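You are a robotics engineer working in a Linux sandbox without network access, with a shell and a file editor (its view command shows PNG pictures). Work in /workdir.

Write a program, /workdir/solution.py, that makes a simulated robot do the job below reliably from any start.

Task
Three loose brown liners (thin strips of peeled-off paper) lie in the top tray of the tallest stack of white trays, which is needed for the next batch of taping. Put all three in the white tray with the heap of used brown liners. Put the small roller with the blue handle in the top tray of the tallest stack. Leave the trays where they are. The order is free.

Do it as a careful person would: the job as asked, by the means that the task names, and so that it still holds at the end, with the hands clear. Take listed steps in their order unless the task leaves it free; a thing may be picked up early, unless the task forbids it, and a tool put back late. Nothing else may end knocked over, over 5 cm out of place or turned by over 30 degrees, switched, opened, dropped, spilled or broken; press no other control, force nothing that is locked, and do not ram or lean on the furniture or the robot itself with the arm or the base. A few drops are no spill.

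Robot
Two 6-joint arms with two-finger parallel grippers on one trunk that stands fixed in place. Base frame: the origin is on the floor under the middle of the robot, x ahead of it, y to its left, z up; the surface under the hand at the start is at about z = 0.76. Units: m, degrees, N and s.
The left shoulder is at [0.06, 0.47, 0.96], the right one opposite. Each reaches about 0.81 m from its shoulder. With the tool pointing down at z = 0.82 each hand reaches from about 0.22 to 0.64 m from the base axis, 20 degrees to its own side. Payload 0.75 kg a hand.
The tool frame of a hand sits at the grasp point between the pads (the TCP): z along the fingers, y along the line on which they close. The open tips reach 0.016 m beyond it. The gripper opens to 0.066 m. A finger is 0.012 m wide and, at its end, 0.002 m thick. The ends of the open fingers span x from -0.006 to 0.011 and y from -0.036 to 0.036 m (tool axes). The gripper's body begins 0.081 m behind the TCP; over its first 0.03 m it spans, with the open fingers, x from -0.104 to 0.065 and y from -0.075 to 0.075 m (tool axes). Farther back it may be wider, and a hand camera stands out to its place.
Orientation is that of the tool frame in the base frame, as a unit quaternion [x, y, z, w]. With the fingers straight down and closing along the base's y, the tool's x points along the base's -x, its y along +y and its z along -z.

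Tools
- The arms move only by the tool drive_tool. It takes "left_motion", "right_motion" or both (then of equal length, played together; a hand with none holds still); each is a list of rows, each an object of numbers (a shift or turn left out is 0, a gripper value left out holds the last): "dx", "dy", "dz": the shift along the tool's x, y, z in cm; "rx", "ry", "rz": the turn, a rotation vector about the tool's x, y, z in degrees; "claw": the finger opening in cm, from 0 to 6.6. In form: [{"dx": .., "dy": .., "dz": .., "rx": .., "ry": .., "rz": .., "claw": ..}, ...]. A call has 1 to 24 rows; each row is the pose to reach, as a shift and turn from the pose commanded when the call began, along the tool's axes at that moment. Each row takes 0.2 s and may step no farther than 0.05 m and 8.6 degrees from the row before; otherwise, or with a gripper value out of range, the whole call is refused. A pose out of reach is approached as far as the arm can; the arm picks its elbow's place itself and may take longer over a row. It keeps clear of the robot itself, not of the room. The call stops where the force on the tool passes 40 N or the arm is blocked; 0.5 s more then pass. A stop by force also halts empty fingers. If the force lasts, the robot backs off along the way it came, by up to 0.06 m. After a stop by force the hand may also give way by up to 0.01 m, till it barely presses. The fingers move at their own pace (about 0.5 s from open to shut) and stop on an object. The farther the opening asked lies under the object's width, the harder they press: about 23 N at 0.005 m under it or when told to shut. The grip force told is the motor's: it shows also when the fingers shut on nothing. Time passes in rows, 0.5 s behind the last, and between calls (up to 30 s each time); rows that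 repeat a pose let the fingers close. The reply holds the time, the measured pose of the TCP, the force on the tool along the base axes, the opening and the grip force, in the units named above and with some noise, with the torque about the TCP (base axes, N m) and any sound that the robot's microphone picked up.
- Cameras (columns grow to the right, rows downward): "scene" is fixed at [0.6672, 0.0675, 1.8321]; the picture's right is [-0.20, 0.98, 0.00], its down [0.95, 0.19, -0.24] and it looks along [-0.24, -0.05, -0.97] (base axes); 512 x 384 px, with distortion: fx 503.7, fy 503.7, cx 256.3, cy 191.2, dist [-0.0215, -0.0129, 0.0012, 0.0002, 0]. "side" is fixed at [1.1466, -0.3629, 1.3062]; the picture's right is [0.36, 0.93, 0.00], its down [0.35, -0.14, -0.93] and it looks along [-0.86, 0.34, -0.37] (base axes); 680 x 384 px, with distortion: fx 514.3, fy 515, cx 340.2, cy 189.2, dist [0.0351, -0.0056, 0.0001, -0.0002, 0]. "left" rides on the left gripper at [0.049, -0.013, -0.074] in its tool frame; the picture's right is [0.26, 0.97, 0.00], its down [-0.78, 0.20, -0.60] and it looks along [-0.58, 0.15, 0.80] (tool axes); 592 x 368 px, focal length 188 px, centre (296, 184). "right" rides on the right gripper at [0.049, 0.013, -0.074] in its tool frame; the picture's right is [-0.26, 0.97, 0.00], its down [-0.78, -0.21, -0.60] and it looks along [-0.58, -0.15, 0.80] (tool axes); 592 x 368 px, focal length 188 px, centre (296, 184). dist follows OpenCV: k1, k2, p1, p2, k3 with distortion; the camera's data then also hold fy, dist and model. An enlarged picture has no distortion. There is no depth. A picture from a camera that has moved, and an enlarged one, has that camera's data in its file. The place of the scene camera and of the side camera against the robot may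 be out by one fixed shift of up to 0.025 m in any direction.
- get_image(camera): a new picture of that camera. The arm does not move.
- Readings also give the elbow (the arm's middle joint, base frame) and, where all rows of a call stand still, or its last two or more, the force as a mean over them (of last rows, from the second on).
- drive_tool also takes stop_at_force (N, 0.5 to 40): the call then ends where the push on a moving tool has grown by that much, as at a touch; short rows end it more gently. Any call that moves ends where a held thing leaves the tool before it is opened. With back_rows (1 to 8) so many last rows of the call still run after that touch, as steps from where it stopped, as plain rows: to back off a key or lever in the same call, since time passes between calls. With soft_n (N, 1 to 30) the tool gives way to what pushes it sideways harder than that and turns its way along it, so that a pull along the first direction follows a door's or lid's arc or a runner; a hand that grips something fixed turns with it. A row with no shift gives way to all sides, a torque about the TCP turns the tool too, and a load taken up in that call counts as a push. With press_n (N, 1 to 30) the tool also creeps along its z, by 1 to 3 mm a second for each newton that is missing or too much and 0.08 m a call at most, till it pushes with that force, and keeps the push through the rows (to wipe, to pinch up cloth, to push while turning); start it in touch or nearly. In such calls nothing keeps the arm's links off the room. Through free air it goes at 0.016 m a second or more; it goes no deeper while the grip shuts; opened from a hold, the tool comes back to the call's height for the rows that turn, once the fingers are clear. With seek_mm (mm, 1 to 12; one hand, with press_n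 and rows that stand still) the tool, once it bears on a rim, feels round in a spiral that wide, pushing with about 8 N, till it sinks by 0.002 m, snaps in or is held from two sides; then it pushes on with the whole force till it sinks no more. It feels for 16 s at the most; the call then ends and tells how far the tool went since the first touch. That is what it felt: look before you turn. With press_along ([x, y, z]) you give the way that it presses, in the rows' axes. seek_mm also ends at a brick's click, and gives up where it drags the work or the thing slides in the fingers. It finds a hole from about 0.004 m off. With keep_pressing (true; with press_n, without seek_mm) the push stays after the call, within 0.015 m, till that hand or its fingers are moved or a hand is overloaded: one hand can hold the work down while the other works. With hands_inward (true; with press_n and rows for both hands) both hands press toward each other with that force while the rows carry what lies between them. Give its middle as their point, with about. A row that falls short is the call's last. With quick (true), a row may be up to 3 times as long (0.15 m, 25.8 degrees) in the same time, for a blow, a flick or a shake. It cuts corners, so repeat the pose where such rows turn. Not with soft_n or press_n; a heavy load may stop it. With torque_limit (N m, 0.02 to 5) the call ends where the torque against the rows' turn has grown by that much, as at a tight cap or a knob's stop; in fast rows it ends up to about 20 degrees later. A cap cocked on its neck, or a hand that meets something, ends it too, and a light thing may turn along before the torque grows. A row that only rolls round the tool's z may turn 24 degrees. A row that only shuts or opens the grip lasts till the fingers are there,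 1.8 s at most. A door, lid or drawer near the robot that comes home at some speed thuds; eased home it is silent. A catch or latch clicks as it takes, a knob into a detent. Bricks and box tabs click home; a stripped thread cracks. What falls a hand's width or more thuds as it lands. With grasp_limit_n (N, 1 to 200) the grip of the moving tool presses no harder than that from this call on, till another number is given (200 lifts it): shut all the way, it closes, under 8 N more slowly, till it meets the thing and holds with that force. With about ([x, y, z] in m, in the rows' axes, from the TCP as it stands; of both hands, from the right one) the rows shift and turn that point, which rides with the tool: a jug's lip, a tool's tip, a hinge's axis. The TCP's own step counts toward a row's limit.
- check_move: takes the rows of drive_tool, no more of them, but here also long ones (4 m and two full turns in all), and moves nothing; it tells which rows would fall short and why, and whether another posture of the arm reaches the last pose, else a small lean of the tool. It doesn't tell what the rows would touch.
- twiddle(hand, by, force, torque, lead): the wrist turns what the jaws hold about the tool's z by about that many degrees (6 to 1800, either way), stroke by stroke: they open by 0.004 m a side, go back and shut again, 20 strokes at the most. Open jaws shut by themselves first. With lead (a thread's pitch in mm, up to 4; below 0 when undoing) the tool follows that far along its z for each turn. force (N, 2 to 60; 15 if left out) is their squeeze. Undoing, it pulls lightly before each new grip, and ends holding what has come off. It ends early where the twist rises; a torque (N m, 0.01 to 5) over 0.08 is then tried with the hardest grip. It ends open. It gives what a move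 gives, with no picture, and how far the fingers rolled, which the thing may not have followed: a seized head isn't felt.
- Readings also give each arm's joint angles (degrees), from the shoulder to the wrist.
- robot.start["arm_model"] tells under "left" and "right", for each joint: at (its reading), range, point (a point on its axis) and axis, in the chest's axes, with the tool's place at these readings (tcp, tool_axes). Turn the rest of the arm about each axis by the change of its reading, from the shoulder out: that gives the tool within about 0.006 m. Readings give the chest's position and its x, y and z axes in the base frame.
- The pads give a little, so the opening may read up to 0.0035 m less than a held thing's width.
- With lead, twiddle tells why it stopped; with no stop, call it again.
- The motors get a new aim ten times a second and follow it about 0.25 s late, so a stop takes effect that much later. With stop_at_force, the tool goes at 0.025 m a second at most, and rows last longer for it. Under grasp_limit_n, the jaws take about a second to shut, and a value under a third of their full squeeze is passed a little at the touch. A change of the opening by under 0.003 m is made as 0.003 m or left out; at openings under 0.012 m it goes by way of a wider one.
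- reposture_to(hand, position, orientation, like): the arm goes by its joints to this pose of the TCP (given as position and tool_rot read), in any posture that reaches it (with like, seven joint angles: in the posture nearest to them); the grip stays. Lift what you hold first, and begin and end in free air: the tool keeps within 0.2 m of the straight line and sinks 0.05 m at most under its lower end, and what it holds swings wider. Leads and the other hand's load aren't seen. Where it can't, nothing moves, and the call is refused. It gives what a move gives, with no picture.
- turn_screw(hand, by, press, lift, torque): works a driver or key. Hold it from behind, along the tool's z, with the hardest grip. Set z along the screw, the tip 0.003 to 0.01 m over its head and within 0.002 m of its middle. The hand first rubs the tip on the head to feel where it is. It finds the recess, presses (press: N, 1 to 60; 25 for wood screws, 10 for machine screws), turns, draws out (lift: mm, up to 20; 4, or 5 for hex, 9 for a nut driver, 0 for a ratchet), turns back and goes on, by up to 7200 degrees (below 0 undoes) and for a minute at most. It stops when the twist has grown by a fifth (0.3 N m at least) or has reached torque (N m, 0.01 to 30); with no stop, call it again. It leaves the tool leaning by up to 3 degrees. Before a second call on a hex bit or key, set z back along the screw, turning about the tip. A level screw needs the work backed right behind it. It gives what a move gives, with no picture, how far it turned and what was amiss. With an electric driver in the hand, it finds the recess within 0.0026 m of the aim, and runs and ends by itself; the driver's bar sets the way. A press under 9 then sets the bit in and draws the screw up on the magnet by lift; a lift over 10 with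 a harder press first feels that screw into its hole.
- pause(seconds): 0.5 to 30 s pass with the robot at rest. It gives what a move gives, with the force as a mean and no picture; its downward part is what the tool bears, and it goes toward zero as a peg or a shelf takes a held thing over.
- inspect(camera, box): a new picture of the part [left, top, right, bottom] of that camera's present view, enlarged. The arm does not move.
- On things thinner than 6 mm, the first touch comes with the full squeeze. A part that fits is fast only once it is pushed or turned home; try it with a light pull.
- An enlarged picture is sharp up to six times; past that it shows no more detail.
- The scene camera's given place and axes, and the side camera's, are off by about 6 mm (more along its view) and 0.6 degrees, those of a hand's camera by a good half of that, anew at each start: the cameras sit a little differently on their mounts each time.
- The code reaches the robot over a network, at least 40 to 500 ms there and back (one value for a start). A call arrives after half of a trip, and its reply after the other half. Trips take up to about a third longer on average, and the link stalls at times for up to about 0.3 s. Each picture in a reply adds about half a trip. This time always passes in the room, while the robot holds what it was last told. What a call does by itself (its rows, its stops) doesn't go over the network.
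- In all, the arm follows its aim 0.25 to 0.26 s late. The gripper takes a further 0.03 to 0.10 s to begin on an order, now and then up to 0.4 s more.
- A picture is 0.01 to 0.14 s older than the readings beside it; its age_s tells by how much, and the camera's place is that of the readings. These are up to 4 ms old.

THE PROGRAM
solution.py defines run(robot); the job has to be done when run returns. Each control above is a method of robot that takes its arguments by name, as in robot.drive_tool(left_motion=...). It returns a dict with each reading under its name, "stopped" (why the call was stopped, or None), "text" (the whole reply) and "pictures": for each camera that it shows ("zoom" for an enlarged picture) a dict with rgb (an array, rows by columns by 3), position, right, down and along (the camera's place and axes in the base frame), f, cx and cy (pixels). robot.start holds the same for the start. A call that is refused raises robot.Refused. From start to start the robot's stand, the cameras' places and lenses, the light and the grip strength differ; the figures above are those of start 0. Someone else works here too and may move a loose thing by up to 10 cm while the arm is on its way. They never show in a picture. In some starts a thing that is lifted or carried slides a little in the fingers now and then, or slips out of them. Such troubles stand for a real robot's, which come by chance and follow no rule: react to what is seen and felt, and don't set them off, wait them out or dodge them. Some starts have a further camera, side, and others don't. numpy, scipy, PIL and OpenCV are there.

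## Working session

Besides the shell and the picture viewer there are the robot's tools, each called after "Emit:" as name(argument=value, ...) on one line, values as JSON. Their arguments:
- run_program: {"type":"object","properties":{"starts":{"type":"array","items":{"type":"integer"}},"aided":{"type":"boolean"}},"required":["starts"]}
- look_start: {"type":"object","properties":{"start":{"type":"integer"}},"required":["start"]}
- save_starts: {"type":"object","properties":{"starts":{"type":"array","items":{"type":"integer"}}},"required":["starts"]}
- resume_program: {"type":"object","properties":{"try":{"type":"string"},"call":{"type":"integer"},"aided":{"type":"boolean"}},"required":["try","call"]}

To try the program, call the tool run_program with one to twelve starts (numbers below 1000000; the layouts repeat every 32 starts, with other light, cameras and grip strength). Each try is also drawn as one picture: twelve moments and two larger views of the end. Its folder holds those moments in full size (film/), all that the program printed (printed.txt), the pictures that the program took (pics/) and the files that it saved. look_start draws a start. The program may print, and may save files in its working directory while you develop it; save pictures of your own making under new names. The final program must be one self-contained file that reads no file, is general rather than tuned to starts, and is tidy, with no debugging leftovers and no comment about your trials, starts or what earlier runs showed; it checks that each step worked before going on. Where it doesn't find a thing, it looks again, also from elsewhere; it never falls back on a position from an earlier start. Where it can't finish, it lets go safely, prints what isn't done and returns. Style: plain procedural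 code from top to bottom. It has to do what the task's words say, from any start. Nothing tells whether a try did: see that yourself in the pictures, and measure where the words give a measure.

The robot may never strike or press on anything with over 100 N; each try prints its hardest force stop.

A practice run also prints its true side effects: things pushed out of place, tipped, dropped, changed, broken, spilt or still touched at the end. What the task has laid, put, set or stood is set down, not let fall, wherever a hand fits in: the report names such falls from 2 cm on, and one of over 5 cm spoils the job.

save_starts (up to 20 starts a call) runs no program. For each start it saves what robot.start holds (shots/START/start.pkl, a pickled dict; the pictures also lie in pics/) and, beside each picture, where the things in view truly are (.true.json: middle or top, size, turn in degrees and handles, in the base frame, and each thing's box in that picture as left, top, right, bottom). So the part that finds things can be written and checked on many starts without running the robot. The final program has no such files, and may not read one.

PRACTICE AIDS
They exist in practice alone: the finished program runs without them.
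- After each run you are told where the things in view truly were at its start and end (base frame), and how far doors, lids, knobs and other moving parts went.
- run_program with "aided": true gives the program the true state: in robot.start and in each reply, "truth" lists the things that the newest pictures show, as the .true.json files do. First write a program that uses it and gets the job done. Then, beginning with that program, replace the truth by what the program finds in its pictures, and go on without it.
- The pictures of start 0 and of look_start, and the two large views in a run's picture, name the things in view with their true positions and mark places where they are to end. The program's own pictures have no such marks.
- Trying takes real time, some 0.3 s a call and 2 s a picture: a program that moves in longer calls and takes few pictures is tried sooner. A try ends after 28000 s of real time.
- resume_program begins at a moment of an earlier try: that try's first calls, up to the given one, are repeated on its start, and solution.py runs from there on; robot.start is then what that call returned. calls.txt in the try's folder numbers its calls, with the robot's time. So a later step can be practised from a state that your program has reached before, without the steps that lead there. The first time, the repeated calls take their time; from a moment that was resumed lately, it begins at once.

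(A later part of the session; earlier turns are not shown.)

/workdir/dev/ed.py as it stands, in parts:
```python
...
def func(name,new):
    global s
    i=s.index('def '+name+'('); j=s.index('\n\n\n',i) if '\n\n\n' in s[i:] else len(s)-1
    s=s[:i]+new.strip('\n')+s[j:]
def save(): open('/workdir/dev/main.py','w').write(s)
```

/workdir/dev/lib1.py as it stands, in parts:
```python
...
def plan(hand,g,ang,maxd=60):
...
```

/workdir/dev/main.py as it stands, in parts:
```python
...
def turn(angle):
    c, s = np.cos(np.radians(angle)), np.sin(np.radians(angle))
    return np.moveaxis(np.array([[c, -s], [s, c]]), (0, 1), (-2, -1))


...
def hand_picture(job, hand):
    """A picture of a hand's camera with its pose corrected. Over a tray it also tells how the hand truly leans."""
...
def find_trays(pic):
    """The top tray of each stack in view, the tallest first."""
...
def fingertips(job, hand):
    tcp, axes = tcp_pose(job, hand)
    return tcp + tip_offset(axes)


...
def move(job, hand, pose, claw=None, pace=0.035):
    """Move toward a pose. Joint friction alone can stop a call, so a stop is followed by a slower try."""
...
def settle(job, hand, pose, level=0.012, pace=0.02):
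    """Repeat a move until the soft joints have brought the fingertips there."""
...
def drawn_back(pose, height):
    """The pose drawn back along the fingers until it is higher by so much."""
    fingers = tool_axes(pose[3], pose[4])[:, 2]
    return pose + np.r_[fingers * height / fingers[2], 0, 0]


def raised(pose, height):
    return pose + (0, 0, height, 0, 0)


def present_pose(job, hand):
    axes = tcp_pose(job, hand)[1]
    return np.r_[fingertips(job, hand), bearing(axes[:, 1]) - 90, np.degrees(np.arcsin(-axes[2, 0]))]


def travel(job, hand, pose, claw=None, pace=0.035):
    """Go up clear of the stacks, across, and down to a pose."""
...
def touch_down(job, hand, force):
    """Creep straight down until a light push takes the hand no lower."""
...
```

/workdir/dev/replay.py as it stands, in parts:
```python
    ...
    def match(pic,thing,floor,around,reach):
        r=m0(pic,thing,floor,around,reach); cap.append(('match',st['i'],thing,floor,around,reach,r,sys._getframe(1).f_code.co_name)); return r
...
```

Emit:
run_program(starts=[17,16,38,33,34,35])

```text
start 17: the program ran to its end; ended at 292 s after 174 calls; force stops 0; side effects: none; picture: runs/020_start17/film.png
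truly, at the start (base frame, m): used liner middle [0.336, 0.017, 0.92], its own corners [[0.351, 0.041, 0.922], [0.308, 0.011, 0.92], [0.32, -0.007, 0.92], [0.364, 0.023, 0.922]], 100% lying open; liner tray middle [0.41, 0.297, 0.768], turned -90.0 degrees; used liner middle [0.495, 0.009, 0.921], its own corners [[0.451, 0.036, 0.919], [0.522, -0.033, 0.926], [0.538, -0.018, 0.926], [0.467, 0.052, 0.919]], 100% lying open; used liner middle [0.336, -0.073, 0.921], its own corners [[0.332, -0.04, 0.92], [0.319, -0.102, 0.924], [0.341, -0.106, 0.924], [0.353, -0.044, 0.92]], 100% lying open; tape roller middle [0.349, -0.318, 0.811], turned -89.0 degrees; work tray middle [0.418, -0.025, 0.925], turned -91.0 degrees; battery tray middle [0.417, -0.025, 0.912], turned -91.0 degrees; battery tray middle [0.418, -0.025, 0.899], turned -91.0 degrees; battery tray middle [0.418, -0.025, 0.886], turned -91.0 degrees; battery tray middle [0.419, -0.025, 0.873], turned -91.0 degrees; battery tray middle [0.418, -0.025, 0.86], turned -91.0 degrees; battery tray middle [0.418, -0.025, 0.847], turned -92.0 degrees; battery tray middle [0.418, -0.025, 0.834], turned -92.0 degrees; battery tray middle [0.419, -0.025, 0.821], turned -91.0 degrees; battery tray middle [0.418, -0.025, 0.808], turned -92.0 degrees; battery tray middle [0.418, -0.025, 0.795], turned -91.0 degrees
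truly, at the end (base frame, m): used liner middle [0.337, 0.301, 0.769], its own corners [[0.315, 0.305, 0.771], [0.352, 0.28, 0.764], [0.359, 0.287, 0.764], [0.331, 0.312, 0.782]], 47% lying open; liner tray middle [0.41, 0.297, 0.768], turned -90.0 degrees; used liner middle [0.295, 0.288, 0.772], its own corners [[0.314, 0.327, 0.763], [0.264, 0.278, 0.768], [0.267, 0.274, 0.789], [0.308, 0.327, 0.778]], 52% lying open; used liner middle [0.342, 0.253, 0.768], its own corners [[0.313, 0.259, 0.764], [0.368, 0.243, 0.778], [0.367, 0.263, 0.77], [0.316, 0.265, 0.763]], 63% lying open; tape roller middle [0.322, -0.035, 0.932], turned 92.0 degrees; work tray middle [0.407, -0.025, 0.925], turned -91.0 degrees; large tray middle [0.447, 0.667, 0.795], turned -87.0 degrees; laid tape strip middle [0.35, 0.922, 0.86], turned -91.0 degrees; large battery tray middle [0.447, 0.668, 0.781], turned -87.0 degrees; large battery tray middle [0.446, 0.668, 0.768], turned -87.0 degrees; swollen battery pack middle [0.431, -0.568, 0.765], turned 3.0 degrees; plain battery pack middle [0.312, 0.975, 0.857], turned -91.0 degrees; laid tape strip middle [0.482, -0.526, 0.766], turned 3.0 degrees; left tray middle [0.419, 0.96, 0.859], turned -91.0 degrees; battery tray middle [0.419, 0.96, 0.846], turned -91.0 degrees; backing paper middle [0.316, 1.011, 0.862], its own corners [[0.356, 1.184, 0.815], [0.177, 0.886, 0.834], [0.272, 0.823, 0.869], [0.461, 1.125, 0.834]], 98% lying open
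truly, parts that move: lead of pack b one zero two turns from 0 (shut) to 90 (open) degrees: -0.8 at the start, -0.8 to -0.8 on the way, -0.8 at the end; roller wheel turns from 0 (shut) to 360 (open) degrees: -0 at the start, -0 to 76.6 on the way, 71.7 at the end; lead of pack b one one one turns from 0 (shut) to 90 (open) degrees: -0 at the start, -0 to -0 on the way, -0 at the end; left margin of the part-used tape sheet turns from 0 (shut) to 90 (open) degrees: -0 at the start, -0 to -0 on the way, -0 at the end

start 16: the program ran to its end; ended at 263 s after 158 calls; force stops 0; side effects: none; picture: runs/020_start16/film.png
truly, at the start (base frame, m): used liner middle [0.391, 0.032, 0.92], its own corners [[0.406, 0.056, 0.922], [0.363, 0.025, 0.92], [0.376, 0.007, 0.92], [0.419, 0.038, 0.922]], 100% lying open; liner tray middle [0.463, 0.313, 0.768], turned -89.0 degrees; used liner middle [0.55, 0.026, 0.921], its own corners [[0.507, 0.052, 0.919], [0.578, -0.016, 0.926], [0.594, 0.0, 0.926], [0.522, 0.068, 0.919]], 100% lying open; used liner middle [0.393, -0.058, 0.921], its own corners [[0.388, -0.025, 0.92], [0.376, -0.087, 0.924], [0.398, -0.091, 0.924], [0.41, -0.029, 0.92]], 100% lying open; tape roller middle [0.408, -0.303, 0.811], turned -89.0 degrees; work tray middle [0.474, -0.009, 0.925], turned -91.0 degrees; battery tray middle [0.473, -0.009, 0.912], turned -91.0 degrees; battery tray middle [0.474, -0.009, 0.899], turned -91.0 degrees; battery tray middle [0.475, -0.009, 0.886], turned -91.0 degrees; battery tray middle [0.475, -0.009, 0.873], turned -91.0 degrees; battery tray middle [0.475, -0.009, 0.86], turned -91.0 degrees; battery tray middle [0.474, -0.009, 0.847], turned -91.0 degrees; battery tray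 middle [0.475, -0.009, 0.834], turned -91.0 degrees; battery tray middle [0.476, -0.009, 0.821], turned -91.0 degrees; battery tray middle [0.475, -0.009, 0.808], turned -91.0 degrees; battery tray middle [0.474, -0.009, 0.795], turned -91.0 degrees
truly, at the end (base frame, m): used liner middle [0.396, 0.374, 0.767], its own corners [[0.37, 0.372, 0.764], [0.422, 0.365, 0.765], [0.423, 0.381, 0.763], [0.37, 0.377, 0.763]], 57% lying open; liner tray middle [0.462, 0.313, 0.768], turned -89.0 degrees; used liner middle [0.381, 0.32, 0.772], its own corners [[0.344, 0.346, 0.776], [0.408, 0.312, 0.794], [0.42, 0.315, 0.776], [0.363, 0.357, 0.773]], 67% lying open; used liner middle [0.368, 0.274, 0.771], its own corners [[0.34, 0.263, 0.767], [0.38, 0.282, 0.789], [0.386, 0.294, 0.771], [0.339, 0.271, 0.763]], 41% lying open; tape roller middle [0.382, -0.003, 0.928], turned -88.0 degrees; work tray middle [0.472, -0.01, 0.925], turned -90.0 degrees; lead of pack b one zero two middle [0.419, 0.914, 0.856], turned to -0.8 degrees (shut 0.0, open 90.0); laid tape strip middle [0.396, 0.937, 0.86], turned -91.0 degrees; large tray middle [0.496, 0.683, 0.795], turned -86.0 degrees; large battery tray middle [0.495, 0.684, 0.781], turned -86.0 degrees; large battery tray middle [0.494, 0.684, 0.768], turned -86.0 degrees; plain battery pack middle [0.357, 0.989, 0.857], turned -91.0 degrees; swollen battery pack middle [0.494, -0.552, 0.765], turned 3.0 degrees; side tray middle [0.15, 0.844, 0.698], turned -2.0 degrees; backing paper middle [0.36, 1.026, 0.862], its own corners [[0.399, 1.199, 0.815], [0.223, 0.899, 0.834], [0.318, 0.837, 0.869], [0.504, 1.141, 0.834]], 98% lying open; left tray middle [0.464, 0.976, 0.859], turned -91.0 degrees
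truly, parts that move: lead of pack b one zero two turns from 0 (shut) to 90 (open) degrees: -0.8 at the start, -0.8 to -0.8 on the way, -0.8 at the end; roller wheel turns from 0 (shut) to 360 (open) degrees: -0 at the start, -0 to 3.4 on the way, 1.3 at the end; left margin of the part-used tape sheet turns from 0 (shut) to 90 (open) degrees: -0 at the start, -0 to -0 on the way, -0 at the end

start 38: the program ran to its end; ended at 406 s after 244 calls; force stops 0; side effects: none; picture: runs/020_start38/film.png
truly, at the start (base frame, m): used liner middle [0.397, -0.073, 0.92], its own corners [[0.413, -0.05, 0.922], [0.369, -0.078, 0.92], [0.38, -0.097, 0.92], [0.425, -0.069, 0.922]], 100% lying open; liner tray middle [0.482, 0.204, 0.768], turned -92.0 degrees; used liner middle [0.555, -0.087, 0.921], its own corners [[0.513, -0.058, 0.919], [0.581, -0.13, 0.926], [0.597, -0.115, 0.926], [0.529, -0.043, 0.919]], 100% lying open; used liner middle [0.394, -0.163, 0.921], its own corners [[0.391, -0.129, 0.92], [0.376, -0.191, 0.924], [0.397, -0.196, 0.924], [0.412, -0.134, 0.92]], 100% lying open; tape roller middle [0.397, -0.409, 0.811], turned -92.0 degrees; work tray middle [0.477, -0.118, 0.925], turned -93.0 degrees; battery tray middle [0.476, -0.118, 0.912], turned -93.0 degrees; battery tray middle [0.477, -0.118, 0.899], turned -94.0 degrees; battery tray middle [0.478, -0.118, 0.886], turned -94.0 degrees; battery tray middle [0.479, -0.118, 0.873], turned -94.0 degrees; battery tray middle [0.478, -0.118, 0.86], turned -94.0 degrees; battery tray middle [0.477, -0.118, 0.847], turned -94.0 degrees; battery tray middle [0.478, -0.118, 0.834], turned -94.0 degrees; battery tray middle [0.479, -0.118, 0.821], turned -94.0 degrees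; battery tray middle [0.478, -0.118, 0.808], turned -94.0 degrees; battery tray middle [0.477, -0.118, 0.795], turned -93.0 degrees
truly, at the end (base frame, m): used liner middle [0.411, 0.251, 0.77], its own corners [[0.397, 0.272, 0.769], [0.424, 0.236, 0.763], [0.423, 0.232, 0.783], [0.417, 0.265, 0.77]], 61% lying open; liner tray middle [0.482, 0.204, 0.768], turned -92.0 degrees; used liner middle [0.383, 0.22, 0.77], its own corners [[0.383, 0.269, 0.763], [0.37, 0.172, 0.764], [0.39, 0.17, 0.774], [0.389, 0.269, 0.766]], 79% lying open; used liner middle [0.41, 0.188, 0.768], its own corners [[0.439, 0.173, 0.766], [0.388, 0.21, 0.764], [0.385, 0.207, 0.763], [0.426, 0.16, 0.763]], 65% lying open; tape roller middle [0.371, -0.112, 0.928], turned -95.0 degrees; work tray middle [0.471, -0.118, 0.924], turned -94.0 degrees; laid tape strip middle [0.445, 0.831, 0.86], turned -93.0 degrees; plain battery pack middle [0.409, 0.885, 0.857], turned -93.0 degrees; backing paper middle [0.414, 0.921, 0.862], its own corners [[0.461, 1.093, 0.815], [0.271, 0.801, 0.834], [0.363, 0.735, 0.869], [0.564, 1.03, 0.834]], 98% lying open; swollen battery pack middle [0.471, -0.661, 0.765], turned 0.0 degrees; side tray middle [0.196, 0.75, 0.698], turned -5.0 degrees; left tray middle [0.516, 0.866, 0.859], turned -93.0 degrees; large tray middle [0.533, 0.572, 0.795], turned -89.0 degrees; battery tray middle [0.516, 0.866, 0.846], turned -94.0 degrees; large battery tray middle [0.532, 0.573, 0.781], turned -89.0 degrees; battery tray middle [0.515, 0.866, 0.833], turned -94.0 degrees
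truly, parts that move: lead of pack b one zero two turns from 0 (shut) to 90 (open) degrees: -0.8 at the start, -0.8 to -0.8 on the way, -0.8 at the end; roller wheel turns from 0 (shut) to 360 (open) degrees: -0 at the start, -0 to 0.9 on the way, 0.9 at the end; left margin of the part-used tape sheet turns from 0 (shut) to 90 (open) degrees: -0 at the start, -0 to -0 on the way, -0 at the end

start 33: the program ran to its end; ended at 227 s after 137 calls; force stops 0; side effects: none; picture: runs/020_start33/film.png
truly, at the start (base frame, m): used liner middle [0.392, 0.022, 0.92], its own corners [[0.409, 0.045, 0.922], [0.364, 0.018, 0.92], [0.376, -0.001, 0.92], [0.421, 0.027, 0.922]], 100% lying open; liner tray middle [0.482, 0.298, 0.768], turned -93.0 degrees; used liner middle [0.551, 0.006, 0.921], its own corners [[0.509, 0.035, 0.919], [0.576, -0.038, 0.926], [0.592, -0.023, 0.926], [0.525, 0.05, 0.919]], 100% lying open; used liner middle [0.388, -0.067, 0.921], its own corners [[0.386, -0.034, 0.92], [0.37, -0.095, 0.924], [0.391, -0.1, 0.924], [0.407, -0.039, 0.92]], 100% lying open; tape roller middle [0.387, -0.313, 0.811], turned -92.0 degrees; work tray middle [0.472, -0.024, 0.925], turned -94.0 degrees; battery tray middle [0.471, -0.024, 0.912], turned -94.0 degrees; battery tray middle [0.472, -0.023, 0.899], turned -94.0 degrees; battery tray middle [0.473, -0.023, 0.886], turned -94.0 degrees; battery tray middle [0.473, -0.023, 0.873], turned -94.0 degrees; battery tray middle [0.473, -0.023, 0.86], turned -94.0 degrees; battery tray middle [0.472, -0.023, 0.847], turned -95.0 degrees; battery tray middle [0.473, -0.024, 0.834], turned -95.0 degrees; battery tray middle [0.474, -0.024, 0.821], turned -94.0 degrees; battery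 tray middle [0.473, -0.024, 0.808], turned -95.0 degrees; battery tray middle [0.472, -0.024, 0.795], turned -94.0 degrees
truly, at the end (base frame, m): used liner middle [0.421, 0.35, 0.768], its own corners [[0.441, 0.348, 0.781], [0.397, 0.357, 0.773], [0.396, 0.357, 0.763], [0.433, 0.337, 0.766]], 59% lying open; liner tray middle [0.482, 0.298, 0.768], turned -93.0 degrees; used liner middle [0.401, 0.3, 0.771], its own corners [[0.402, 0.338, 0.784], [0.423, 0.284, 0.78], [0.422, 0.27, 0.763], [0.418, 0.33, 0.772]], 69% lying open; used liner middle [0.404, 0.246, 0.772], its own corners [[0.377, 0.247, 0.763], [0.421, 0.232, 0.781], [0.423, 0.252, 0.789], [0.376, 0.25, 0.767]], 50% lying open; tape roller middle [0.376, -0.019, 0.928], turned -94.0 degrees; work tray middle [0.469, -0.022, 0.925], turned -94.0 degrees; swollen battery pack middle [0.456, -0.566, 0.765], turned 0.0 degrees; laid tape strip middle [0.456, 0.925, 0.86], turned -94.0 degrees; large tray middle [0.539, 0.666, 0.795], turned -90.0 degrees; large battery tray middle [0.538, 0.666, 0.781], turned -90.0 degrees; plain battery pack middle [0.42, 0.98, 0.857], turned -94.0 degrees; large battery tray middle [0.537, 0.666, 0.768], turned -90.0 degrees; side tray middle [0.205, 0.849, 0.698], turned -6.0 degrees; laid tape strip middle [0.509, -0.527, 0.766], turned 0.0 degrees; backing paper middle [0.426, 1.016, 0.862], its own corners [[0.476, 1.187, 0.815], [0.281, 0.899, 0.834], [0.372, 0.831, 0.869], [0.577, 1.122, 0.834]], 98% lying open; lead of pack b one one one middle [0.531, -0.504, 0.762], turned to -0.0 degrees (shut 0.0, open 90.0)
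truly, parts that move: roller wheel turns from 0 (shut) to 360 (open) degrees: -0 at the start, -1.8 to -0 on the way, -0.8 at the end; lead of pack b one one one turns from 0 (shut) to 90 (open) degrees: -0 at the start, -0 to -0 on the way, -0 at the end; left margin of the part-used tape sheet turns from 0 (shut) to 90 (open) degrees: -0 at the start, -0 to -0 on the way, -0 at the end

start 34: the program ran to its end; ended at 347 s after 179 calls; force stops 0; side effects: none; picture: runs/020_start34/film.png
truly, at the start (base frame, m): used liner middle [0.329, 0.018, 0.92], its own corners [[0.345, 0.041, 0.922], [0.3, 0.014, 0.92], [0.312, -0.005, 0.92], [0.357, 0.023, 0.922]], 100% lying open; liner tray middle [0.419, 0.294, 0.768], turned -93.0 degrees; used liner middle [0.487, 0.001, 0.921], its own corners [[0.445, 0.031, 0.919], [0.512, -0.042, 0.926], [0.528, -0.028, 0.926], [0.462, 0.046, 0.919]], 100% lying open; used liner middle [0.324, -0.071, 0.921], its own corners [[0.322, -0.038, 0.92], [0.306, -0.099, 0.924], [0.327, -0.105, 0.924], [0.343, -0.043, 0.92]], 100% lying open; tape roller middle [0.323, -0.317, 0.811], turned -93.0 degrees; work tray middle [0.408, -0.028, 0.925], turned -94.0 degrees; battery tray middle [0.407, -0.028, 0.912], turned -94.0 degrees; battery tray middle [0.408, -0.028, 0.899], turned -95.0 degrees; battery tray middle [0.409, -0.028, 0.886], turned -95.0 degrees; battery tray middle [0.41, -0.028, 0.873], turned -95.0 degrees; battery tray middle [0.409, -0.028, 0.86], turned -95.0 degrees; battery tray middle [0.408, -0.028, 0.847], turned -95.0 degrees; battery tray middle [0.409, -0.028, 0.834], turned -95.0 degrees; battery tray middle [0.41, -0.028, 0.821], turned -95.0 degrees; battery tray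 middle [0.409, -0.028, 0.808], turned -95.0 degrees; battery tray middle [0.408, -0.028, 0.795], turned -95.0 degrees
truly, at the end (base frame, m): used liner middle [0.354, 0.353, 0.771], its own corners [[0.37, 0.366, 0.776], [0.332, 0.359, 0.763], [0.33, 0.351, 0.764], [0.36, 0.351, 0.787]], 40% lying open; liner tray middle [0.419, 0.294, 0.768], turned -93.0 degrees; used liner middle [0.325, 0.321, 0.774], its own corners [[0.312, 0.364, 0.774], [0.327, 0.292, 0.792], [0.346, 0.302, 0.786], [0.333, 0.363, 0.774]], 59% lying open; used liner middle [0.338, 0.262, 0.771], its own corners [[0.335, 0.291, 0.764], [0.337, 0.251, 0.79], [0.353, 0.242, 0.779], [0.347, 0.289, 0.765]], 47% lying open; tape roller middle [0.308, -0.005, 0.932], turned -96.0 degrees; work tray middle [0.408, -0.029, 0.925], turned -95.0 degrees; swollen battery pack middle [0.391, -0.571, 0.765], turned -1.0 degrees; large tray middle [0.478, 0.661, 0.795], turned -90.0 degrees; large battery tray middle [0.477, 0.662, 0.781], turned -90.0 degrees; laid tape strip middle [0.443, -0.532, 0.766], turned -1.0 degrees; large battery tray middle [0.476, 0.662, 0.768], turned -90.0 degrees; lead of pack b one one one middle [0.466, -0.509, 0.762], turned to -0.0 degrees (shut 0.0, open 90.0); left tray middle [0.467, 0.955, 0.859], turned -94.0 degrees; backing paper middle [0.366, 1.012, 0.862], its own corners [[0.416, 1.183, 0.815], [0.221, 0.895, 0.834], [0.311, 0.827, 0.869], [0.518, 1.118, 0.834]], 98% lying open; finished tray middle [0.406, -0.361, 0.807], turned -90.0 degrees; battery tray middle [0.467, 0.955, 0.846], turned -95.0 degrees
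truly, parts that move: roller wheel turns from 0 (shut) to 360 (open) degrees: -0 at the start, -0 to 56.2 on the way, 56.1 at the end; left margin of the part-used tape sheet turns from 0 (shut) to 90 (open) degrees: -0 at the start, -0 to -0 on the way, -0 at the end; lead of pack b one one one turns from 0 (shut) to 90 (open) degrees: -0 at the start, -0 to -0 on the way, -0 at the end

start 35: the program ran to its end; ended at 275 s after 152 calls; force stops 0; side effects: none; picture: runs/020_start35/film.png
truly, at the start (base frame, m): used liner middle [0.346, 0.039, 0.92], its own corners [[0.362, 0.062, 0.922], [0.317, 0.034, 0.92], [0.329, 0.015, 0.92], [0.374, 0.044, 0.922]], 100% lying open; liner tray middle [0.43, 0.316, 0.768], turned -92.0 degrees; used liner middle [0.504, 0.025, 0.921], its own corners [[0.462, 0.054, 0.919], [0.53, -0.018, 0.926], [0.546, -0.003, 0.926], [0.478, 0.069, 0.919]], 100% lying open; used liner middle [0.343, -0.051, 0.921], its own corners [[0.34, -0.017, 0.92], [0.325, -0.079, 0.924], [0.346, -0.084, 0.924], [0.361, -0.022, 0.92]], 100% lying open; tape roller middle [0.346, -0.297, 0.811], turned -91.0 degrees; work tray middle [0.426, -0.006, 0.925], turned -93.0 degrees; battery tray middle [0.425, -0.006, 0.912], turned -93.0 degrees; battery tray middle [0.426, -0.005, 0.899], turned -93.0 degrees; battery tray middle [0.427, -0.005, 0.886], turned -93.0 degrees; battery tray middle [0.427, -0.006, 0.873], turned -93.0 degrees; battery tray middle [0.427, -0.006, 0.86], turned -93.0 degrees; battery tray middle [0.426, -0.006, 0.847], turned -94.0 degrees; battery tray middle [0.427, -0.006, 0.834], turned -94.0 degrees; battery tray middle [0.428, -0.006, 0.821], turned -93.0 degrees; battery tray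 middle [0.427, -0.006, 0.808], turned -94.0 degrees; battery tray middle [0.426, -0.006, 0.795], turned -93.0 degrees
truly, at the end (base frame, m): used liner middle [0.348, 0.356, 0.77], its own corners [[0.34, 0.37, 0.773], [0.334, 0.339, 0.763], [0.34, 0.334, 0.767], [0.356, 0.361, 0.784]], 39% lying open; liner tray middle [0.43, 0.317, 0.768], turned -92.0 degrees; used liner middle [0.351, 0.3, 0.774], its own corners [[0.384, 0.324, 0.778], [0.351, 0.27, 0.79], [0.348, 0.264, 0.769], [0.386, 0.316, 0.763]], 51% lying open; used liner middle [0.337, 0.272, 0.773], its own corners [[0.323, 0.295, 0.774], [0.339, 0.258, 0.791], [0.358, 0.266, 0.783], [0.332, 0.297, 0.773]], 45% lying open; tape roller middle [0.327, 0.004, 0.929], turned -91.0 degrees; work tray middle [0.426, -0.007, 0.925], turned -93.0 degrees; swollen battery pack middle [0.42, -0.549, 0.765], turned 1.0 degrees; large tray middle [0.481, 0.685, 0.795], turned -89.0 degrees; large battery tray middle [0.48, 0.685, 0.781], turned -89.0 degrees; large battery tray middle [0.479, 0.685, 0.768], turned -89.0 degrees; laid tape strip middle [0.472, -0.509, 0.766], turned 1.0 degrees; lead of pack b one one one middle [0.494, -0.485, 0.762], turned to -0.0 degrees (shut 0.0, open 90.0); side tray middle [0.144, 0.862, 0.698], turned -5.0 degrees
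truly, parts that move: roller wheel turns from 0 (shut) to 360 (open) degrees: -0 at the start, -0 to 5.3 on the way, 3.4 at the end; lead of pack b one one one turns from 0 (shut) to 90 (open) degrees: -0 at the start, -0 to -0 on the way, -0 at the end; left margin of the part-used tape sheet turns from 0 (shut) to 90 (open) degrees: -0 at the start, -0 to -0 on the way, -0 at the end
```

```bash
cd /workdir; python dev/sh2.py runs/020_* | cut -c1-200; python - <<'E'
import pickle,cv2,numpy as np
ims=[]
for s in (17,34):
    L=pickle.load(open(f'runs/020_start{s}/log.pkl','rb'))
    k=max(i for i,l in enumerate(L) if l[0]=='get_image' and 'scene' in l[2]['pictures'])
    for j in range(k+1,len(L)):
        ims.append(cv2.resize(L[j][2]['pictures']['zoom']['rgb'][...,::-1],(260,320)))
cv2.imwrite('view/a.png',np.hstack(ims))
E
```

```text
== runs/020_start16 
7 sur n3 td0.919 20 l (0.40,0.05 h-145 t0) gap2.0/1N r-1 td0.769 => N
47 sur n2 td0.911 td0.910 70 l (0.56,0.04 h-44 t36) STOP@71:left gap2.5/3N r-0 td0.765 => N
95 sur n1 td0.913 105 l (0.40,-0.05 h-102 t36) gap3.0/2N r0 NOMATCH td0.766 => N
130 sur n0 td0.801 139 r (0.41,-0.28 h91 t16) gap15.8/33N r0 td0.917 => T
158 sur n0 
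== runs/020_start17 
7 sur n3 td0.918 17 l (0.34,0.03 h-144 t0) gap2.3/0N r1 td0.762 => N
39 sur n2 td0.918 49 l (0.50,0.01 h-44 t27) gap2.7/0N r0 td0.758 => N
73 sur n1 td0.912 84 l (0.34,-0.07 h-101 t27) gap3.1/2N r0 td0.762 => N
108 sur n0 td0.802 td0.802 129 r (0.35,-0.31 h91 t0) gap15.2/22N r-0 STOP@132:left td0.918 => F
146 sur n0 td0.802 157 r (0.36,-0.36 h-43 t0) gap15.6/22N r-0 td0.918 => T
174 sur n0 
== runs/020_start33 
7 sur n3 shift[-0.024, -0.01] shift[-0.023, -0.008] td0.917 shift[-0.024, -0.011] 17 l (0.42,0.03 h-328 t0) gap2.0/0N r1 td0.763 => N
39 sur n2 td0.915 50 l (0.56,0.01 h-48 t36) gap2.7/0N r-0 td0.760 => N
74 sur n1 td0.913 87 l (0.40,-0.07 h-105 t36) gap3.1/0N r2 td0.763 => N
111 sur n0 td0.801 120 r (0.39,-0.31 h88 t8) gap15.1/28N r-0 td0.918 => T
137 sur n0 
== runs/020_start34 
7 sur n3 td0.920 20 l (0.34,0.02 h-329 t0) gap2.4/0N r-2 td0.764 => N
44 sur n2 td0.921 55 l (0.33,-0.07 h-106 t24) gap3.3/2N r0 STOP@57:left td0.763 => N
79 sur n1 td0.919 89 l (0.49,-0.00 h-49 t27) STOP@90:left gap2.7/0N r0 td0.763 => N
113 sur n0 td0.802 123 r (0.32,-0.31 h86 t0) gap15.0/33N r0 STOP@125:left => F
133 sur n0 td0.802 143 r (0.32,-0.32 h86 t0) gap15.3/33N r0 STOP@145:left => F
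153 sur n0 td0.802 164 r (0.29,-0.33 h73 t0) gap14.1/33N r0 td0.923 => T
179 sur n0 
== runs/020_start35 
7 sur n3 td0.922 21 l (0.35,0.03 h-327 t0) gap2.8/0N r-2 td0.763 => N
45 sur n2 td0.923 56 l (0.34,-0.06 h-104 t24) STOP@57:left gap2.5/2N r0 td0.764 => N
80 sur n1 td0.918 92 l (0.51,0.03 h-46 t27) STOP@93:left gap2.5/3N r-0 td0.765 => N
115 sur n0 td0.802 td0.802 135 r (0.35,-0.29 h88 t8) gap14.8/33N r-1 td0.921 => T
152 sur n0 
== runs/020_start38 
6 sur n3 shift[-0.001, -0.031] td0.920 shift[0.009, -0.041] 21 l None => N
28 sur n3 td0.919 shift[0.004, -0.037] 39 l None => N
46 sur n3 td0.921 57 r (0.40,-0.17 h77 t0) gap2.4/1N r-1 td0.922 => N
79 sur n3 td0.916 td0.916 100 l (0.41,-0.15 h-70 t42) gap2.8/2N r0 td0.755 => N
125 sur n2 td0.919 137 l (0.54,-0.07 h-48 t45) gap2.4/0N r-0 td0.752 => N
162 sur n1 td0.906 td0.908 183 l (0.39,-0.08 h-101 t36) gap3.1/3N r1 STOP@185:left td0.763 => N
209 sur n0 td0.803 td0.802 228 r (0.40,-0.41 h89 t0) gap15.3/23N r-0 td0.921 => T
244 sur n0 
```

View /workdir/view/a.png

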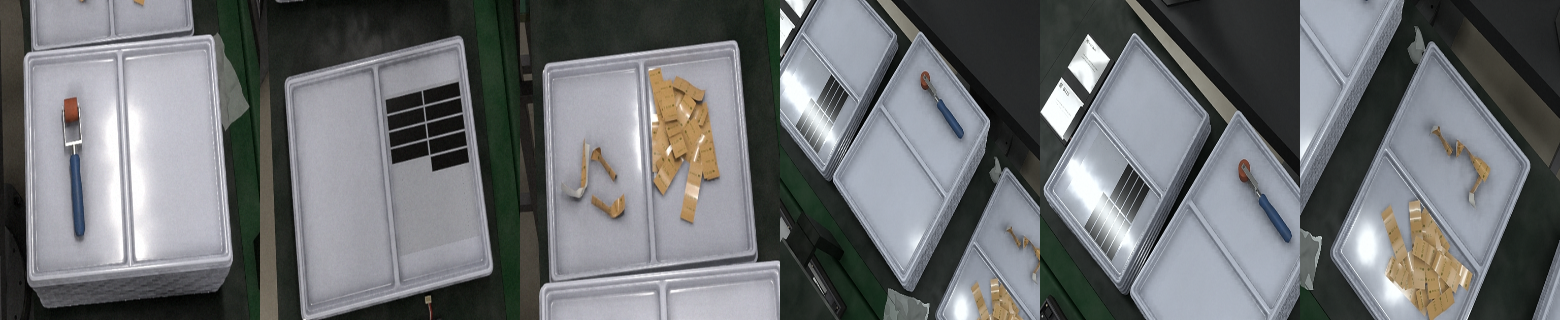

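```bash
cd /workdir && python - <<'E'
import pickle
for d,rg in(('020_start17',range(130,134)),('020_start34',list(range(124,127))+list(range(144,147))+list(range(165,170)))):
    L=pickle.load(open('runs/'+d+'/log.pkl','rb'))
    for i in rg:
        n,k,r=L[i]; print(d[9:],i,r.get('t'),r.get('right_position'),r.get('right_finger_gap'),r.get('right_grasp_force'),len(k.get('right_motion',[])),(r.get('stopped') or '')[:70])
E
python dev/replay.py main_v5 runs/020_start38 runs/020_start16 runs/020_start33 >/dev/null
cat > dev/t11.py <<'E'
import pickle,sys,numpy as np
sys.path.insert(0,'dev'); import main_v5 as M
for d in sys.argv[1:]:
    L=pickle.load(open(d+'/log.pkl','rb')); cap=pickle.load(open(d+'/cap.pkl','rb')); st={}; out=d[5:]+': '
    class R:
        def get_image(s,camera): return L[st['i']][2]
    job={'robot':R(),'lean':dict.fromkeys(M.SHOULDER,np.eye(3)),'mount error':dict.fromkeys(M.SHOULDER,np.zeros(3))}
    for c in cap:
        if c[0]=='survey': job.update(c[2]); pics=[]
        elif c[0]=='match' and c[7]=='straddle':
            _,i,thing,floor,around,reach,r,_=c; st['i']=i; hand=list(L[i][2]['pictures'])[0]; job['reading']=L[i-1][2]
            thing=dict(thing,height=max(thing['height'],0.002),tray=min(job['trays'],key=lambda t:np.linalg.norm(t[:2]-thing['points'].mean(0))))
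            pics.append(M.hand_picture(job,hand))
            if len(pics)==3:
                p=M.present_pose(job,hand); s=[M.match(q,thing,floor,around,0.035) for q in pics]
                f=lambda v:'None' if v is None or s[0] is None else '%d,%d'%tuple(np.round((v-s[0])@M.turn(p[3])*1000))
                out+=f't{p[4]:.0f} {f(s[1])} {f(s[2])} | '
    print(out)
E
python dev/t11.py runs/020_start38 runs/020_start16 runs/020_start33 runs/019_*
```

```text
17 130 214.0 [0.3458, -0.3083, 0.818] 0.0152 22.0 2 
17 131 216.6 [0.3441, -0.3091, 1.0024] 0.016 0.4 10 
17 132 217.8 [0.3472, -0.3004, 1.0129] 0.0 17.2 14 stopped in row 1 (right hand): the held thing left the tool; the comma
17 133 223.2 [0.3374, -0.0483, 1.0177] 0.0 16.9 24 
34 124 238.3 [0.3222, -0.3121, 0.8186] 0.015 33.2 2 
34 125 240.8 [0.319, -0.3147, 0.9196] 0.0 26.1 10 stopped in row 6 (right hand): the held thing left the tool; the comma
34 126 243.7 [0.3216, -0.3139, 1.0119] 0.0 26.0 10 
34 144 276.9 [0.314, -0.3231, 0.8184] 0.0153 32.8 2 
34 145 279.3 [0.3126, -0.3265, 0.9084] 0.0 24.2 10 stopped in row 6 (right hand): the held thing left the tool; the comma
34 146 282.3 [0.3143, -0.3232, 1.0118] 0.0 24.0 11 
34 165 317.8 [0.2944, -0.3379, 0.8183] 0.0141 32.8 2 
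34 166 320.6 [0.294, -0.3381, 1.0092] 0.0141 33.6 10 
34 167 324.8 [0.3136, -0.0063, 1.0269] 0.0138 32.9 16 
34 168 326.1 [0.3132, -0.0033, 0.9897] 0.0138 32.7 2 
34 169 327.3 [0.3135, -0.0059, 0.9546] 0.0138 32.9 2 
020_start38: t45 15,-2 29,-2 | t47 4,-1 28,-1 | t2 -1,1 -2,1 | t39 1,1 6,-1 | t46 0,0 1,-2 | t37 -3,0 8,-2 | t0 -2,1 -2,0 | 
020_start16: t-0 -7,1 -8,1 | t37 -1,0 1,-1 | t37 0,0 0,0 | t16 2,0 4,-1 | 
020_start33: t-0 1,0 2,-1 | t37 0,0 6,0 | t38 -1,-1 1,-2 | t8 2,0 2,0 | 
019_start14: t4 -9,-1 -9,-3 | t24 0,0 2,-1 | t22 1,1 3,2 | t-2 0,0 1,-1 | 
019_start16: t-0 -1,1 -3,-1 | t1 -1,0 -4,0 | t0 -1,0 -2,-1 | t34 -2,-1 -1,-1 | t33 -2,0 -4,0 | t17 0,2 1,1 | 
019_start17: t4 1,-1 1,1 | t27 2,-1 6,-1 | t19 0,0 5,0 | t26 1,-1 0,-1 | t19 0,0 2,0 | t13 0,0 1,-1 | t19 0,0 1,-1 | t12 -1,0 1,0 | t-1 0,-1 0,-1 | 
019_start18: t-0 -1,1 -1,0 | t0 1,-1 0,0 | t29 1,0 2,0 | t33 1,-1 4,-1 | t7 0,0 0,0 | 
019_start19: t-3 0,0 -1,-1 | t38 -1,-1 2,-2 | t39 0,0 0,-1 | t5 0,0 0,-1 | 
019_start38: t45 6,-1 1,-3 | t40 -3,2 None | t-0 0,1 0,1 | t33 -3,-1 2,-2 | t26 -6,-13 -8,-7 | t-2 -1,1 -1,1 | t33 -1,-1 5,-2 | t-2 0,0 0,-1 | 
019_start4: t35 -11,0 -9,0 | t35 -2,0 3,2 | t45 -6,0 0,-1 | t18 -3,1 -4,1 | 
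019_start8: t40 -6,-2 -3,-4 | t42 1,-2 0,-4 | t-2 -5,1 -6,1 | t6 0,0 0,0 | 
```

```bash
cd /workdir && python - <<'E'
import glob,re,numpy as np
for d in sorted(glob.glob('runs/019*')+glob.glob('runs/020*')):
    P=[]
    for l in open(d+'/out.txt'):
        if ' fetch_roller' in l: break
        if ' survey ' in l:
            m=re.search(r'<handle \[([^\]]*)\]',l); P.append([float(x) for x in m.group(1).split()])
    print(d[5:],np.round(np.linalg.norm(np.diff(P,axis=0),axis=1).max(),3),end='; ')
import sys; sys.path.insert(0,'dev'); from ed import *
func('straddle','''
def straddle(job, hand, thing, plan, opening):
    """Set the open fingertips on the floor on either side of a thing, guided by the hand's camera.

    plan(shift) gives the grip for the thing shifted from where it was surveyed. Returns that grip,
    or None if the thing is no longer there.
    """
    floor, shift = thing["floor"], np.zeros(2)
    if not travel(job, hand, drawn_back(raised(plan(shift), 0.03), 0.045), opening):
        return None
    shift = match(hand_picture(job, hand), thing, floor, shift, 0.05 + 0.005 * job["misses"])
    for slack in (0.007, 0.011, 0.015):
        grip = None if shift is None else plan(shift)
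        if grip is None or not settle(job, hand, drawn_back(np.r_[grip[:2] + shift, floor + 0.02, grip[3:]], 0.015)):
            return None
        from_above = hand_picture(job, hand)
        shift = match(from_above, thing, floor, shift, 0.03)
        if shift is None or not settle(job, hand, np.r_[grip[:2] + shift, floor + 0.026, grip[3:]], level=0.02):
            return None
        floor = touch_down(job, hand, 4 if job["misses"] else 2)
        earlier, shift = (match(pic, thing, floor, shift, 0.035) for pic in (from_above, hand_picture(job, hand)))
        if shift is None or abs(floor - thing["floor"]) > 0.045:
            return None
        if grip[4] > 20 and earlier is not None:
            # A leaning hand's camera now skims the floor, so distance is judged from the higher view.
            ahead = turn(grip[3])[:, 0]
            shift = shift + ahead * (ahead @ (earlier - shift))
        if thing["floor"] > job["trays"][0][2] - 0.03 and np.linalg.norm(shift) < 0.04:
            job["shifts seen"].append(job["camera shift"][:2] + shift)
            job["shifts felt"].append(job["camera shift"][2] + floor - thing["floor"])
        along, across = abs((fingertips(job, hand)[:2] - grip[:2] - shift) @ turn(grip[3]))
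        if along < slack and across < 0.006:
            return grip
        move(job, hand, raised(present_pose(job, hand), 0.045))
    return None
''')
save()
E
cp dev/main.py dev/main_v6.py; cat dev/main.py dev/wrap.py > solution.py; python -c "import solution"
```

```text
019_start14 0.004; 019_start16 0.006; 019_start17 0.006; 019_start18 0.004; 019_start19 0.008; 019_start38 0.011; 019_start4 0.004; 019_start8 0.005; 020_start16 0.003; 020_start17 0.007; 020_start33 0.013; 020_start34 0.01; 020_start35 0.005; 020_start38 0.006; 
```

Emit:
resume_program(try="011_start11", call=73)

```text
start 11: the program ran to its end; ended at 413 s after 143 calls; force stops 0; side effects: none; picture: runs/021_start11/film.png
truly, at the start (base frame, m): used liner middle [0.386, 0.013, 0.92], its own corners [[0.399, 0.038, 0.922], [0.359, 0.005, 0.92], [0.373, -0.012, 0.92], [0.413, 0.022, 0.922]], 100% lying open; liner tray middle [0.434, 0.299, 0.768], turned -85.0 degrees; used liner middle [0.545, 0.02, 0.921], its own corners [[0.499, 0.043, 0.919], [0.576, -0.019, 0.926], [0.59, -0.002, 0.926], [0.513, 0.06, 0.919]], 100% lying open; used liner middle [0.395, -0.076, 0.921], its own corners [[0.387, -0.043, 0.92], [0.381, -0.106, 0.924], [0.403, -0.108, 0.924], [0.409, -0.045, 0.92]], 100% lying open; tape roller middle [0.43, -0.319, 0.811], turned -84.0 degrees; work tray middle [0.472, -0.021, 0.925], turned -86.0 degrees; battery tray middle [0.471, -0.021, 0.912], turned -86.0 degrees; battery tray middle [0.472, -0.02, 0.899], turned -86.0 degrees; battery tray middle [0.472, -0.02, 0.886], turned -86.0 degrees; battery tray middle [0.473, -0.02, 0.873], turned -86.0 degrees; battery tray middle [0.472, -0.02, 0.86], turned -86.0 degrees;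 battery tray middle [0.471, -0.02, 0.847], turned -86.0 degrees; used liner middle [0.469, 0.367, 0.77], its own corners [[0.453, 0.392, 0.767], [0.464, 0.339, 0.777], [0.485, 0.343, 0.776], [0.475, 0.397, 0.765]], 100% lying open; used liner middle [0.469, 0.353, 0.77], its own corners [[0.448, 0.377, 0.768], [0.47, 0.322, 0.776], [0.49, 0.33, 0.774], [0.469, 0.385, 0.767]], 100% lying open; used liner middle [0.455, 0.377, 0.766], its own corners [[0.435, 0.406, 0.766], [0.454, 0.342, 0.769], [0.475, 0.347, 0.767], [0.456, 0.412, 0.763]], 100% lying open; battery tray middle [0.472, -0.02, 0.834], turned -86.0 degrees
truly, at the end (base frame, m): used liner middle [0.352, 0.285, 0.769], its own corners [[0.328, 0.282, 0.771], [0.372, 0.271, 0.763], [0.376, 0.279, 0.763], [0.342, 0.293, 0.782]], 46% lying open; liner tray middle [0.434, 0.3, 0.768], turned -85.0 degrees; used liner middle [0.375, 0.261, 0.773], its own corners [[0.346, 0.248, 0.791], [0.372, 0.281, 0.782], [0.378, 0.29, 0.763], [0.339, 0.251, 0.771]], 42% lying open; used liner middle [0.34, 0.343, 0.769], its own corners [[0.321, 0.339, 0.777], [0.342, 0.36, 0.776], [0.358, 0.359, 0.763], [0.319, 0.347, 0.77]], 60% lying open; tape roller middle [0.375, -0.031, 0.928], turned -82.0 degrees; work tray middle [0.47, -0.02, 0.925], turned -86.0 degrees; laid tape strip middle [0.316, 0.916, 0.86], turned -86.0 degrees; large tray middle [0.436, 0.671, 0.795], turned -82.0 degrees; large battery tray middle [0.436, 0.672, 0.781], turned -82.0 degrees; large battery tray middle [0.435, 0.672, 0.768], turned -82.0 degrees; plain battery pack middle [0.273, 0.965, 0.857], turned -86.0 degrees; left tray middle [0.381, 0.96, 0.859], turned -86.0 degrees; battery tray middle [0.381, 0.96, 0.846], turned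 -86.0 degrees; backing paper middle [0.273, 1.002, 0.862], its own corners [[0.297, 1.178, 0.815], [0.147, 0.864, 0.834], [0.247, 0.81, 0.869], [0.407, 1.128, 0.834]], 98% lying open; battery tray middle [0.38, 0.96, 0.833], turned -86.0 degrees; battery tray middle [0.381, 0.96, 0.82], turned -86.0 degrees
truly, parts that move: lead of pack b one zero two turns from 0 (shut) to 90 (open) degrees: -0.8 at the start, -0.8 to -0.8 on the way, -0.8 at the end; roller wheel turns from 0 (shut) to 360 (open) degrees: 541.5 at the start, 541.5 to 715.1 on the way, 715.1 at the end; left margin of the part-used tape sheet turns from 0 (shut) to 90 (open) degrees: -0 at the start, -0 to -0 on the way, -0 at the end
```

Emit:
resume_program(try="011_start7", call=66)

```text
start 7: the program ran to its end; ended at 353 s after 143 calls; force stops 0; side effects: none; picture: runs/022_start7/film.png
truly, at the start (base frame, m): used liner middle [0.345, 0.009, 0.92], its own corners [[0.358, 0.034, 0.922], [0.317, 0.002, 0.92], [0.331, -0.016, 0.92], [0.372, 0.017, 0.922]], 100% lying open; liner tray middle [0.402, 0.294, 0.768], turned -86.0 degrees; used liner middle [0.504, 0.011, 0.921], its own corners [[0.459, 0.035, 0.919], [0.534, -0.029, 0.926], [0.548, -0.013, 0.926], [0.473, 0.052, 0.919]], 100% lying open; used liner middle [0.351, -0.08, 0.921], its own corners [[0.344, -0.047, 0.92], [0.335, -0.11, 0.924], [0.357, -0.113, 0.924], [0.366, -0.05, 0.92]], 100% lying open; tape roller middle [0.378, -0.324, 0.811], turned -86.0 degrees; work tray middle [0.429, -0.027, 0.925], turned -88.0 degrees; battery tray middle [0.428, -0.027, 0.912], turned -88.0 degrees; battery tray middle [0.429, -0.027, 0.899], turned -88.0 degrees; battery tray middle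 [0.43, -0.027, 0.886], turned -88.0 degrees; battery tray middle [0.43, -0.027, 0.873], turned -88.0 degrees; battery tray middle [0.43, -0.027, 0.86], turned -88.0 degrees; battery tray middle [0.429, -0.027, 0.847], turned -88.0 degrees; battery tray middle [0.43, -0.027, 0.834], turned -88.0 degrees; battery tray middle [0.431, -0.027, 0.821], turned -88.0 degrees; battery tray middle [0.43, -0.027, 0.808], turned -88.0 degrees; battery tray middle [0.429, -0.027, 0.795], turned -88.0 degrees
truly, at the end (base frame, m): used liner middle [0.341, 0.269, 0.768], its own corners [[0.32, 0.254, 0.763], [0.366, 0.275, 0.763], [0.359, 0.285, 0.763], [0.318, 0.257, 0.764]], 50% lying open; liner tray middle [0.401, 0.294, 0.768], turned -86.0 degrees; used liner middle [0.307, 0.272, 0.767], its own corners [[0.297, 0.32, 0.765], [0.302, 0.223, 0.772], [0.323, 0.226, 0.767], [0.315, 0.32, 0.763]], 79% lying open; used liner middle [0.34, 0.314, 0.77], its own corners [[0.33, 0.342, 0.767], [0.351, 0.304, 0.785], [0.359, 0.294, 0.767], [0.339, 0.342, 0.763]], 51% lying open; tape roller middle [0.326, -0.025, 0.928], turned -85.0 degrees; work tray middle [0.435, -0.027, 0.924], turned -88.0 degrees; large tray middle [0.417, 0.665, 0.795], turned -84.0 degrees; large battery tray middle [0.416, 0.666, 0.781], turned -83.0 degrees; large battery tray middle [0.415, 0.666, 0.768], turned -83.0 degrees; swollen battery pack middle [0.475, -0.568, 0.765], turned 6.0 degrees; laid tape strip middle [0.523, -0.523, 0.766], turned 6.0 degrees; lead of pack b one one one middle [0.543, -0.498, 0.762], turned to -0.0 degrees (shut 0.0, open 90.0)
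truly, parts that move: lead of pack b one zero two turns from 0 (shut) to 90 (open) degrees: -0.8 at the start, -0.8 to -0.8 on the way, -0.8 at the end; roller wheel turns from 0 (shut) to 360 (open) degrees: 17 at the start, 17 to 28.7 on the way, 23.4 at the end; left margin of the part-used tape sheet turns from 0 (shut) to 90 (open) degrees: -0 at the start, -0 to -0 on the way, -0 at the end; lead of pack b one one one turns from 0 (shut) to 90 (open) degrees: -0 at the start, -0 to -0 on the way, -0 at the end
```

```bash
cd /workdir; python dev/sh2.py runs/021_* runs/022_* | cut -c1-190; cat > dev/t12.py <<'E'
import pickle,sys,glob,json,numpy as np
sys.path.insert(0,'dev'); import main as M
np.set_printoptions(precision=3,suppress=True,linewidth=200)
n=0
for d in sorted(glob.glob('shots/*')):
    s=pickle.load(open(d+'/start.pkl','rb'))
    if 'side' not in s['pictures']: continue
    p=s['pictures']['side']; p={k:(np.array(v) if isinstance(v,list) else v) for k,v in p.items()}
    t=M.find_trays(p); print(d[6:],p['position'].round(1),[x[:3].round(2).tolist() for x in t]); n+=1
    if n>11: break
E
python dev/t12.py
python - <<'E'
import ast,collections,re
src=open('/workdir/dev/main.py').read(); t=ast.parse(src)
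loads=collections.Counter(n.id for n in ast.walk(t) if isinstance(n,ast.Name) and isinstance(n.ctx,ast.Load))
print('unused globals',[n.name for n in t.body if isinstance(n,ast.FunctionDef) and not loads[n.name]],[x.id for n in t.body if isinstance(n,ast.Assign) for x in ast.walk(n.targets[0]) if isinstance(x,ast.Name) and not loads[x.id]])
for f in t.body:
    if isinstance(f,ast.FunctionDef):
        L={n.id for n in ast.walk(f) if isinstance(n,ast.Name) and isinstance(n.ctx,ast.Load)}
        S={n.id for n in ast.walk(f) if isinstance(n,ast.Name) and isinstance(n.ctx,ast.Store)}|{a.arg for a in f.args.args}
        if S-L-{'_'}: print(f.name,S-L-{'_'})
print('longest',max(map(len,src.split('\n'))),sum(len(l)>120 for l in src.split('\n')))
E
```

```text
== runs/021_start11 
4 sur n2 noroller td0.923 16 l (0.39,0.01 h-140 t0) gap2.7/2N r0 td0.764 => N
39 sur n1 noroller td0.926 52 l (0.40,-0.08 h-97 t36) gap3.8/4N r0 STOP@54:left NOMATCH td0.765 => N
77 sur n0 noroller 77 search_liners (<paper [0.413 0.127] z0.760 n893>) td0.762 88 l (0.41,0.13 h93 t-33) gap2.7/2N r-1 STOP@90:left td0.764 => N
114 sur n0 noroller 122 search_roller (right [ 0.406 -0.18 0.864] [ 0.074 -0.557 -0.827]) gap16.2/33N r0 td0.924 => T
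143 sur n0 
== runs/022_start7 
4 sur n2 td0.916 15 l (0.49,0.01 h-41 t27) gap2.1/2N r-0 td0.759 => N
38 sur n1 td0.912 50 l (0.34,-0.08 h-97 t30) gap2.7/0N r0 td0.759 => N
73 sur n0 73 search_liners (<paper [0.258 0.123] z0.760 n672>) td0.754 87 l (0.27,0.12 h91 t-33) gap2.9/0N r-1 td0.762 => N
109 sur n0 td0.802 td0.802 128 r (0.36,-0.34 h93 t0) gap14.9/31N r-1 td0.916 => T
143 sur n0 
0 [ 1.1 -0.4  1.3] [[0.42, -0.04, 0.91], [0.62, 0.42, 0.89], [0.49, -0.37, 0.82]]
1 [-0.4  0.8  1.3] []
10 [-1.1  1.5  1.7] []
100 [1.1 0.6 1.2] [[0.58, 0.32, 0.79]]
1000 [-0.1  0.6  1.3] []
1001 [1.  0.5 1.3] [[0.41, 0.27, 0.77]]
1002 [0.9 1.2 1.3] []
1003 [0.5 0.9 1.1] []
101 [-0.3  0.9  1.3] []
102 [0.3 0.8 1.2] [[0.47, 0.2, 0.77]]
103 [ 1.2 -0.4  1.2] []
11 [ 1.2 -0.3  1.3] [[0.6, 0.47, 0.89]]
unused globals ['run'] []
longest 130 8
```

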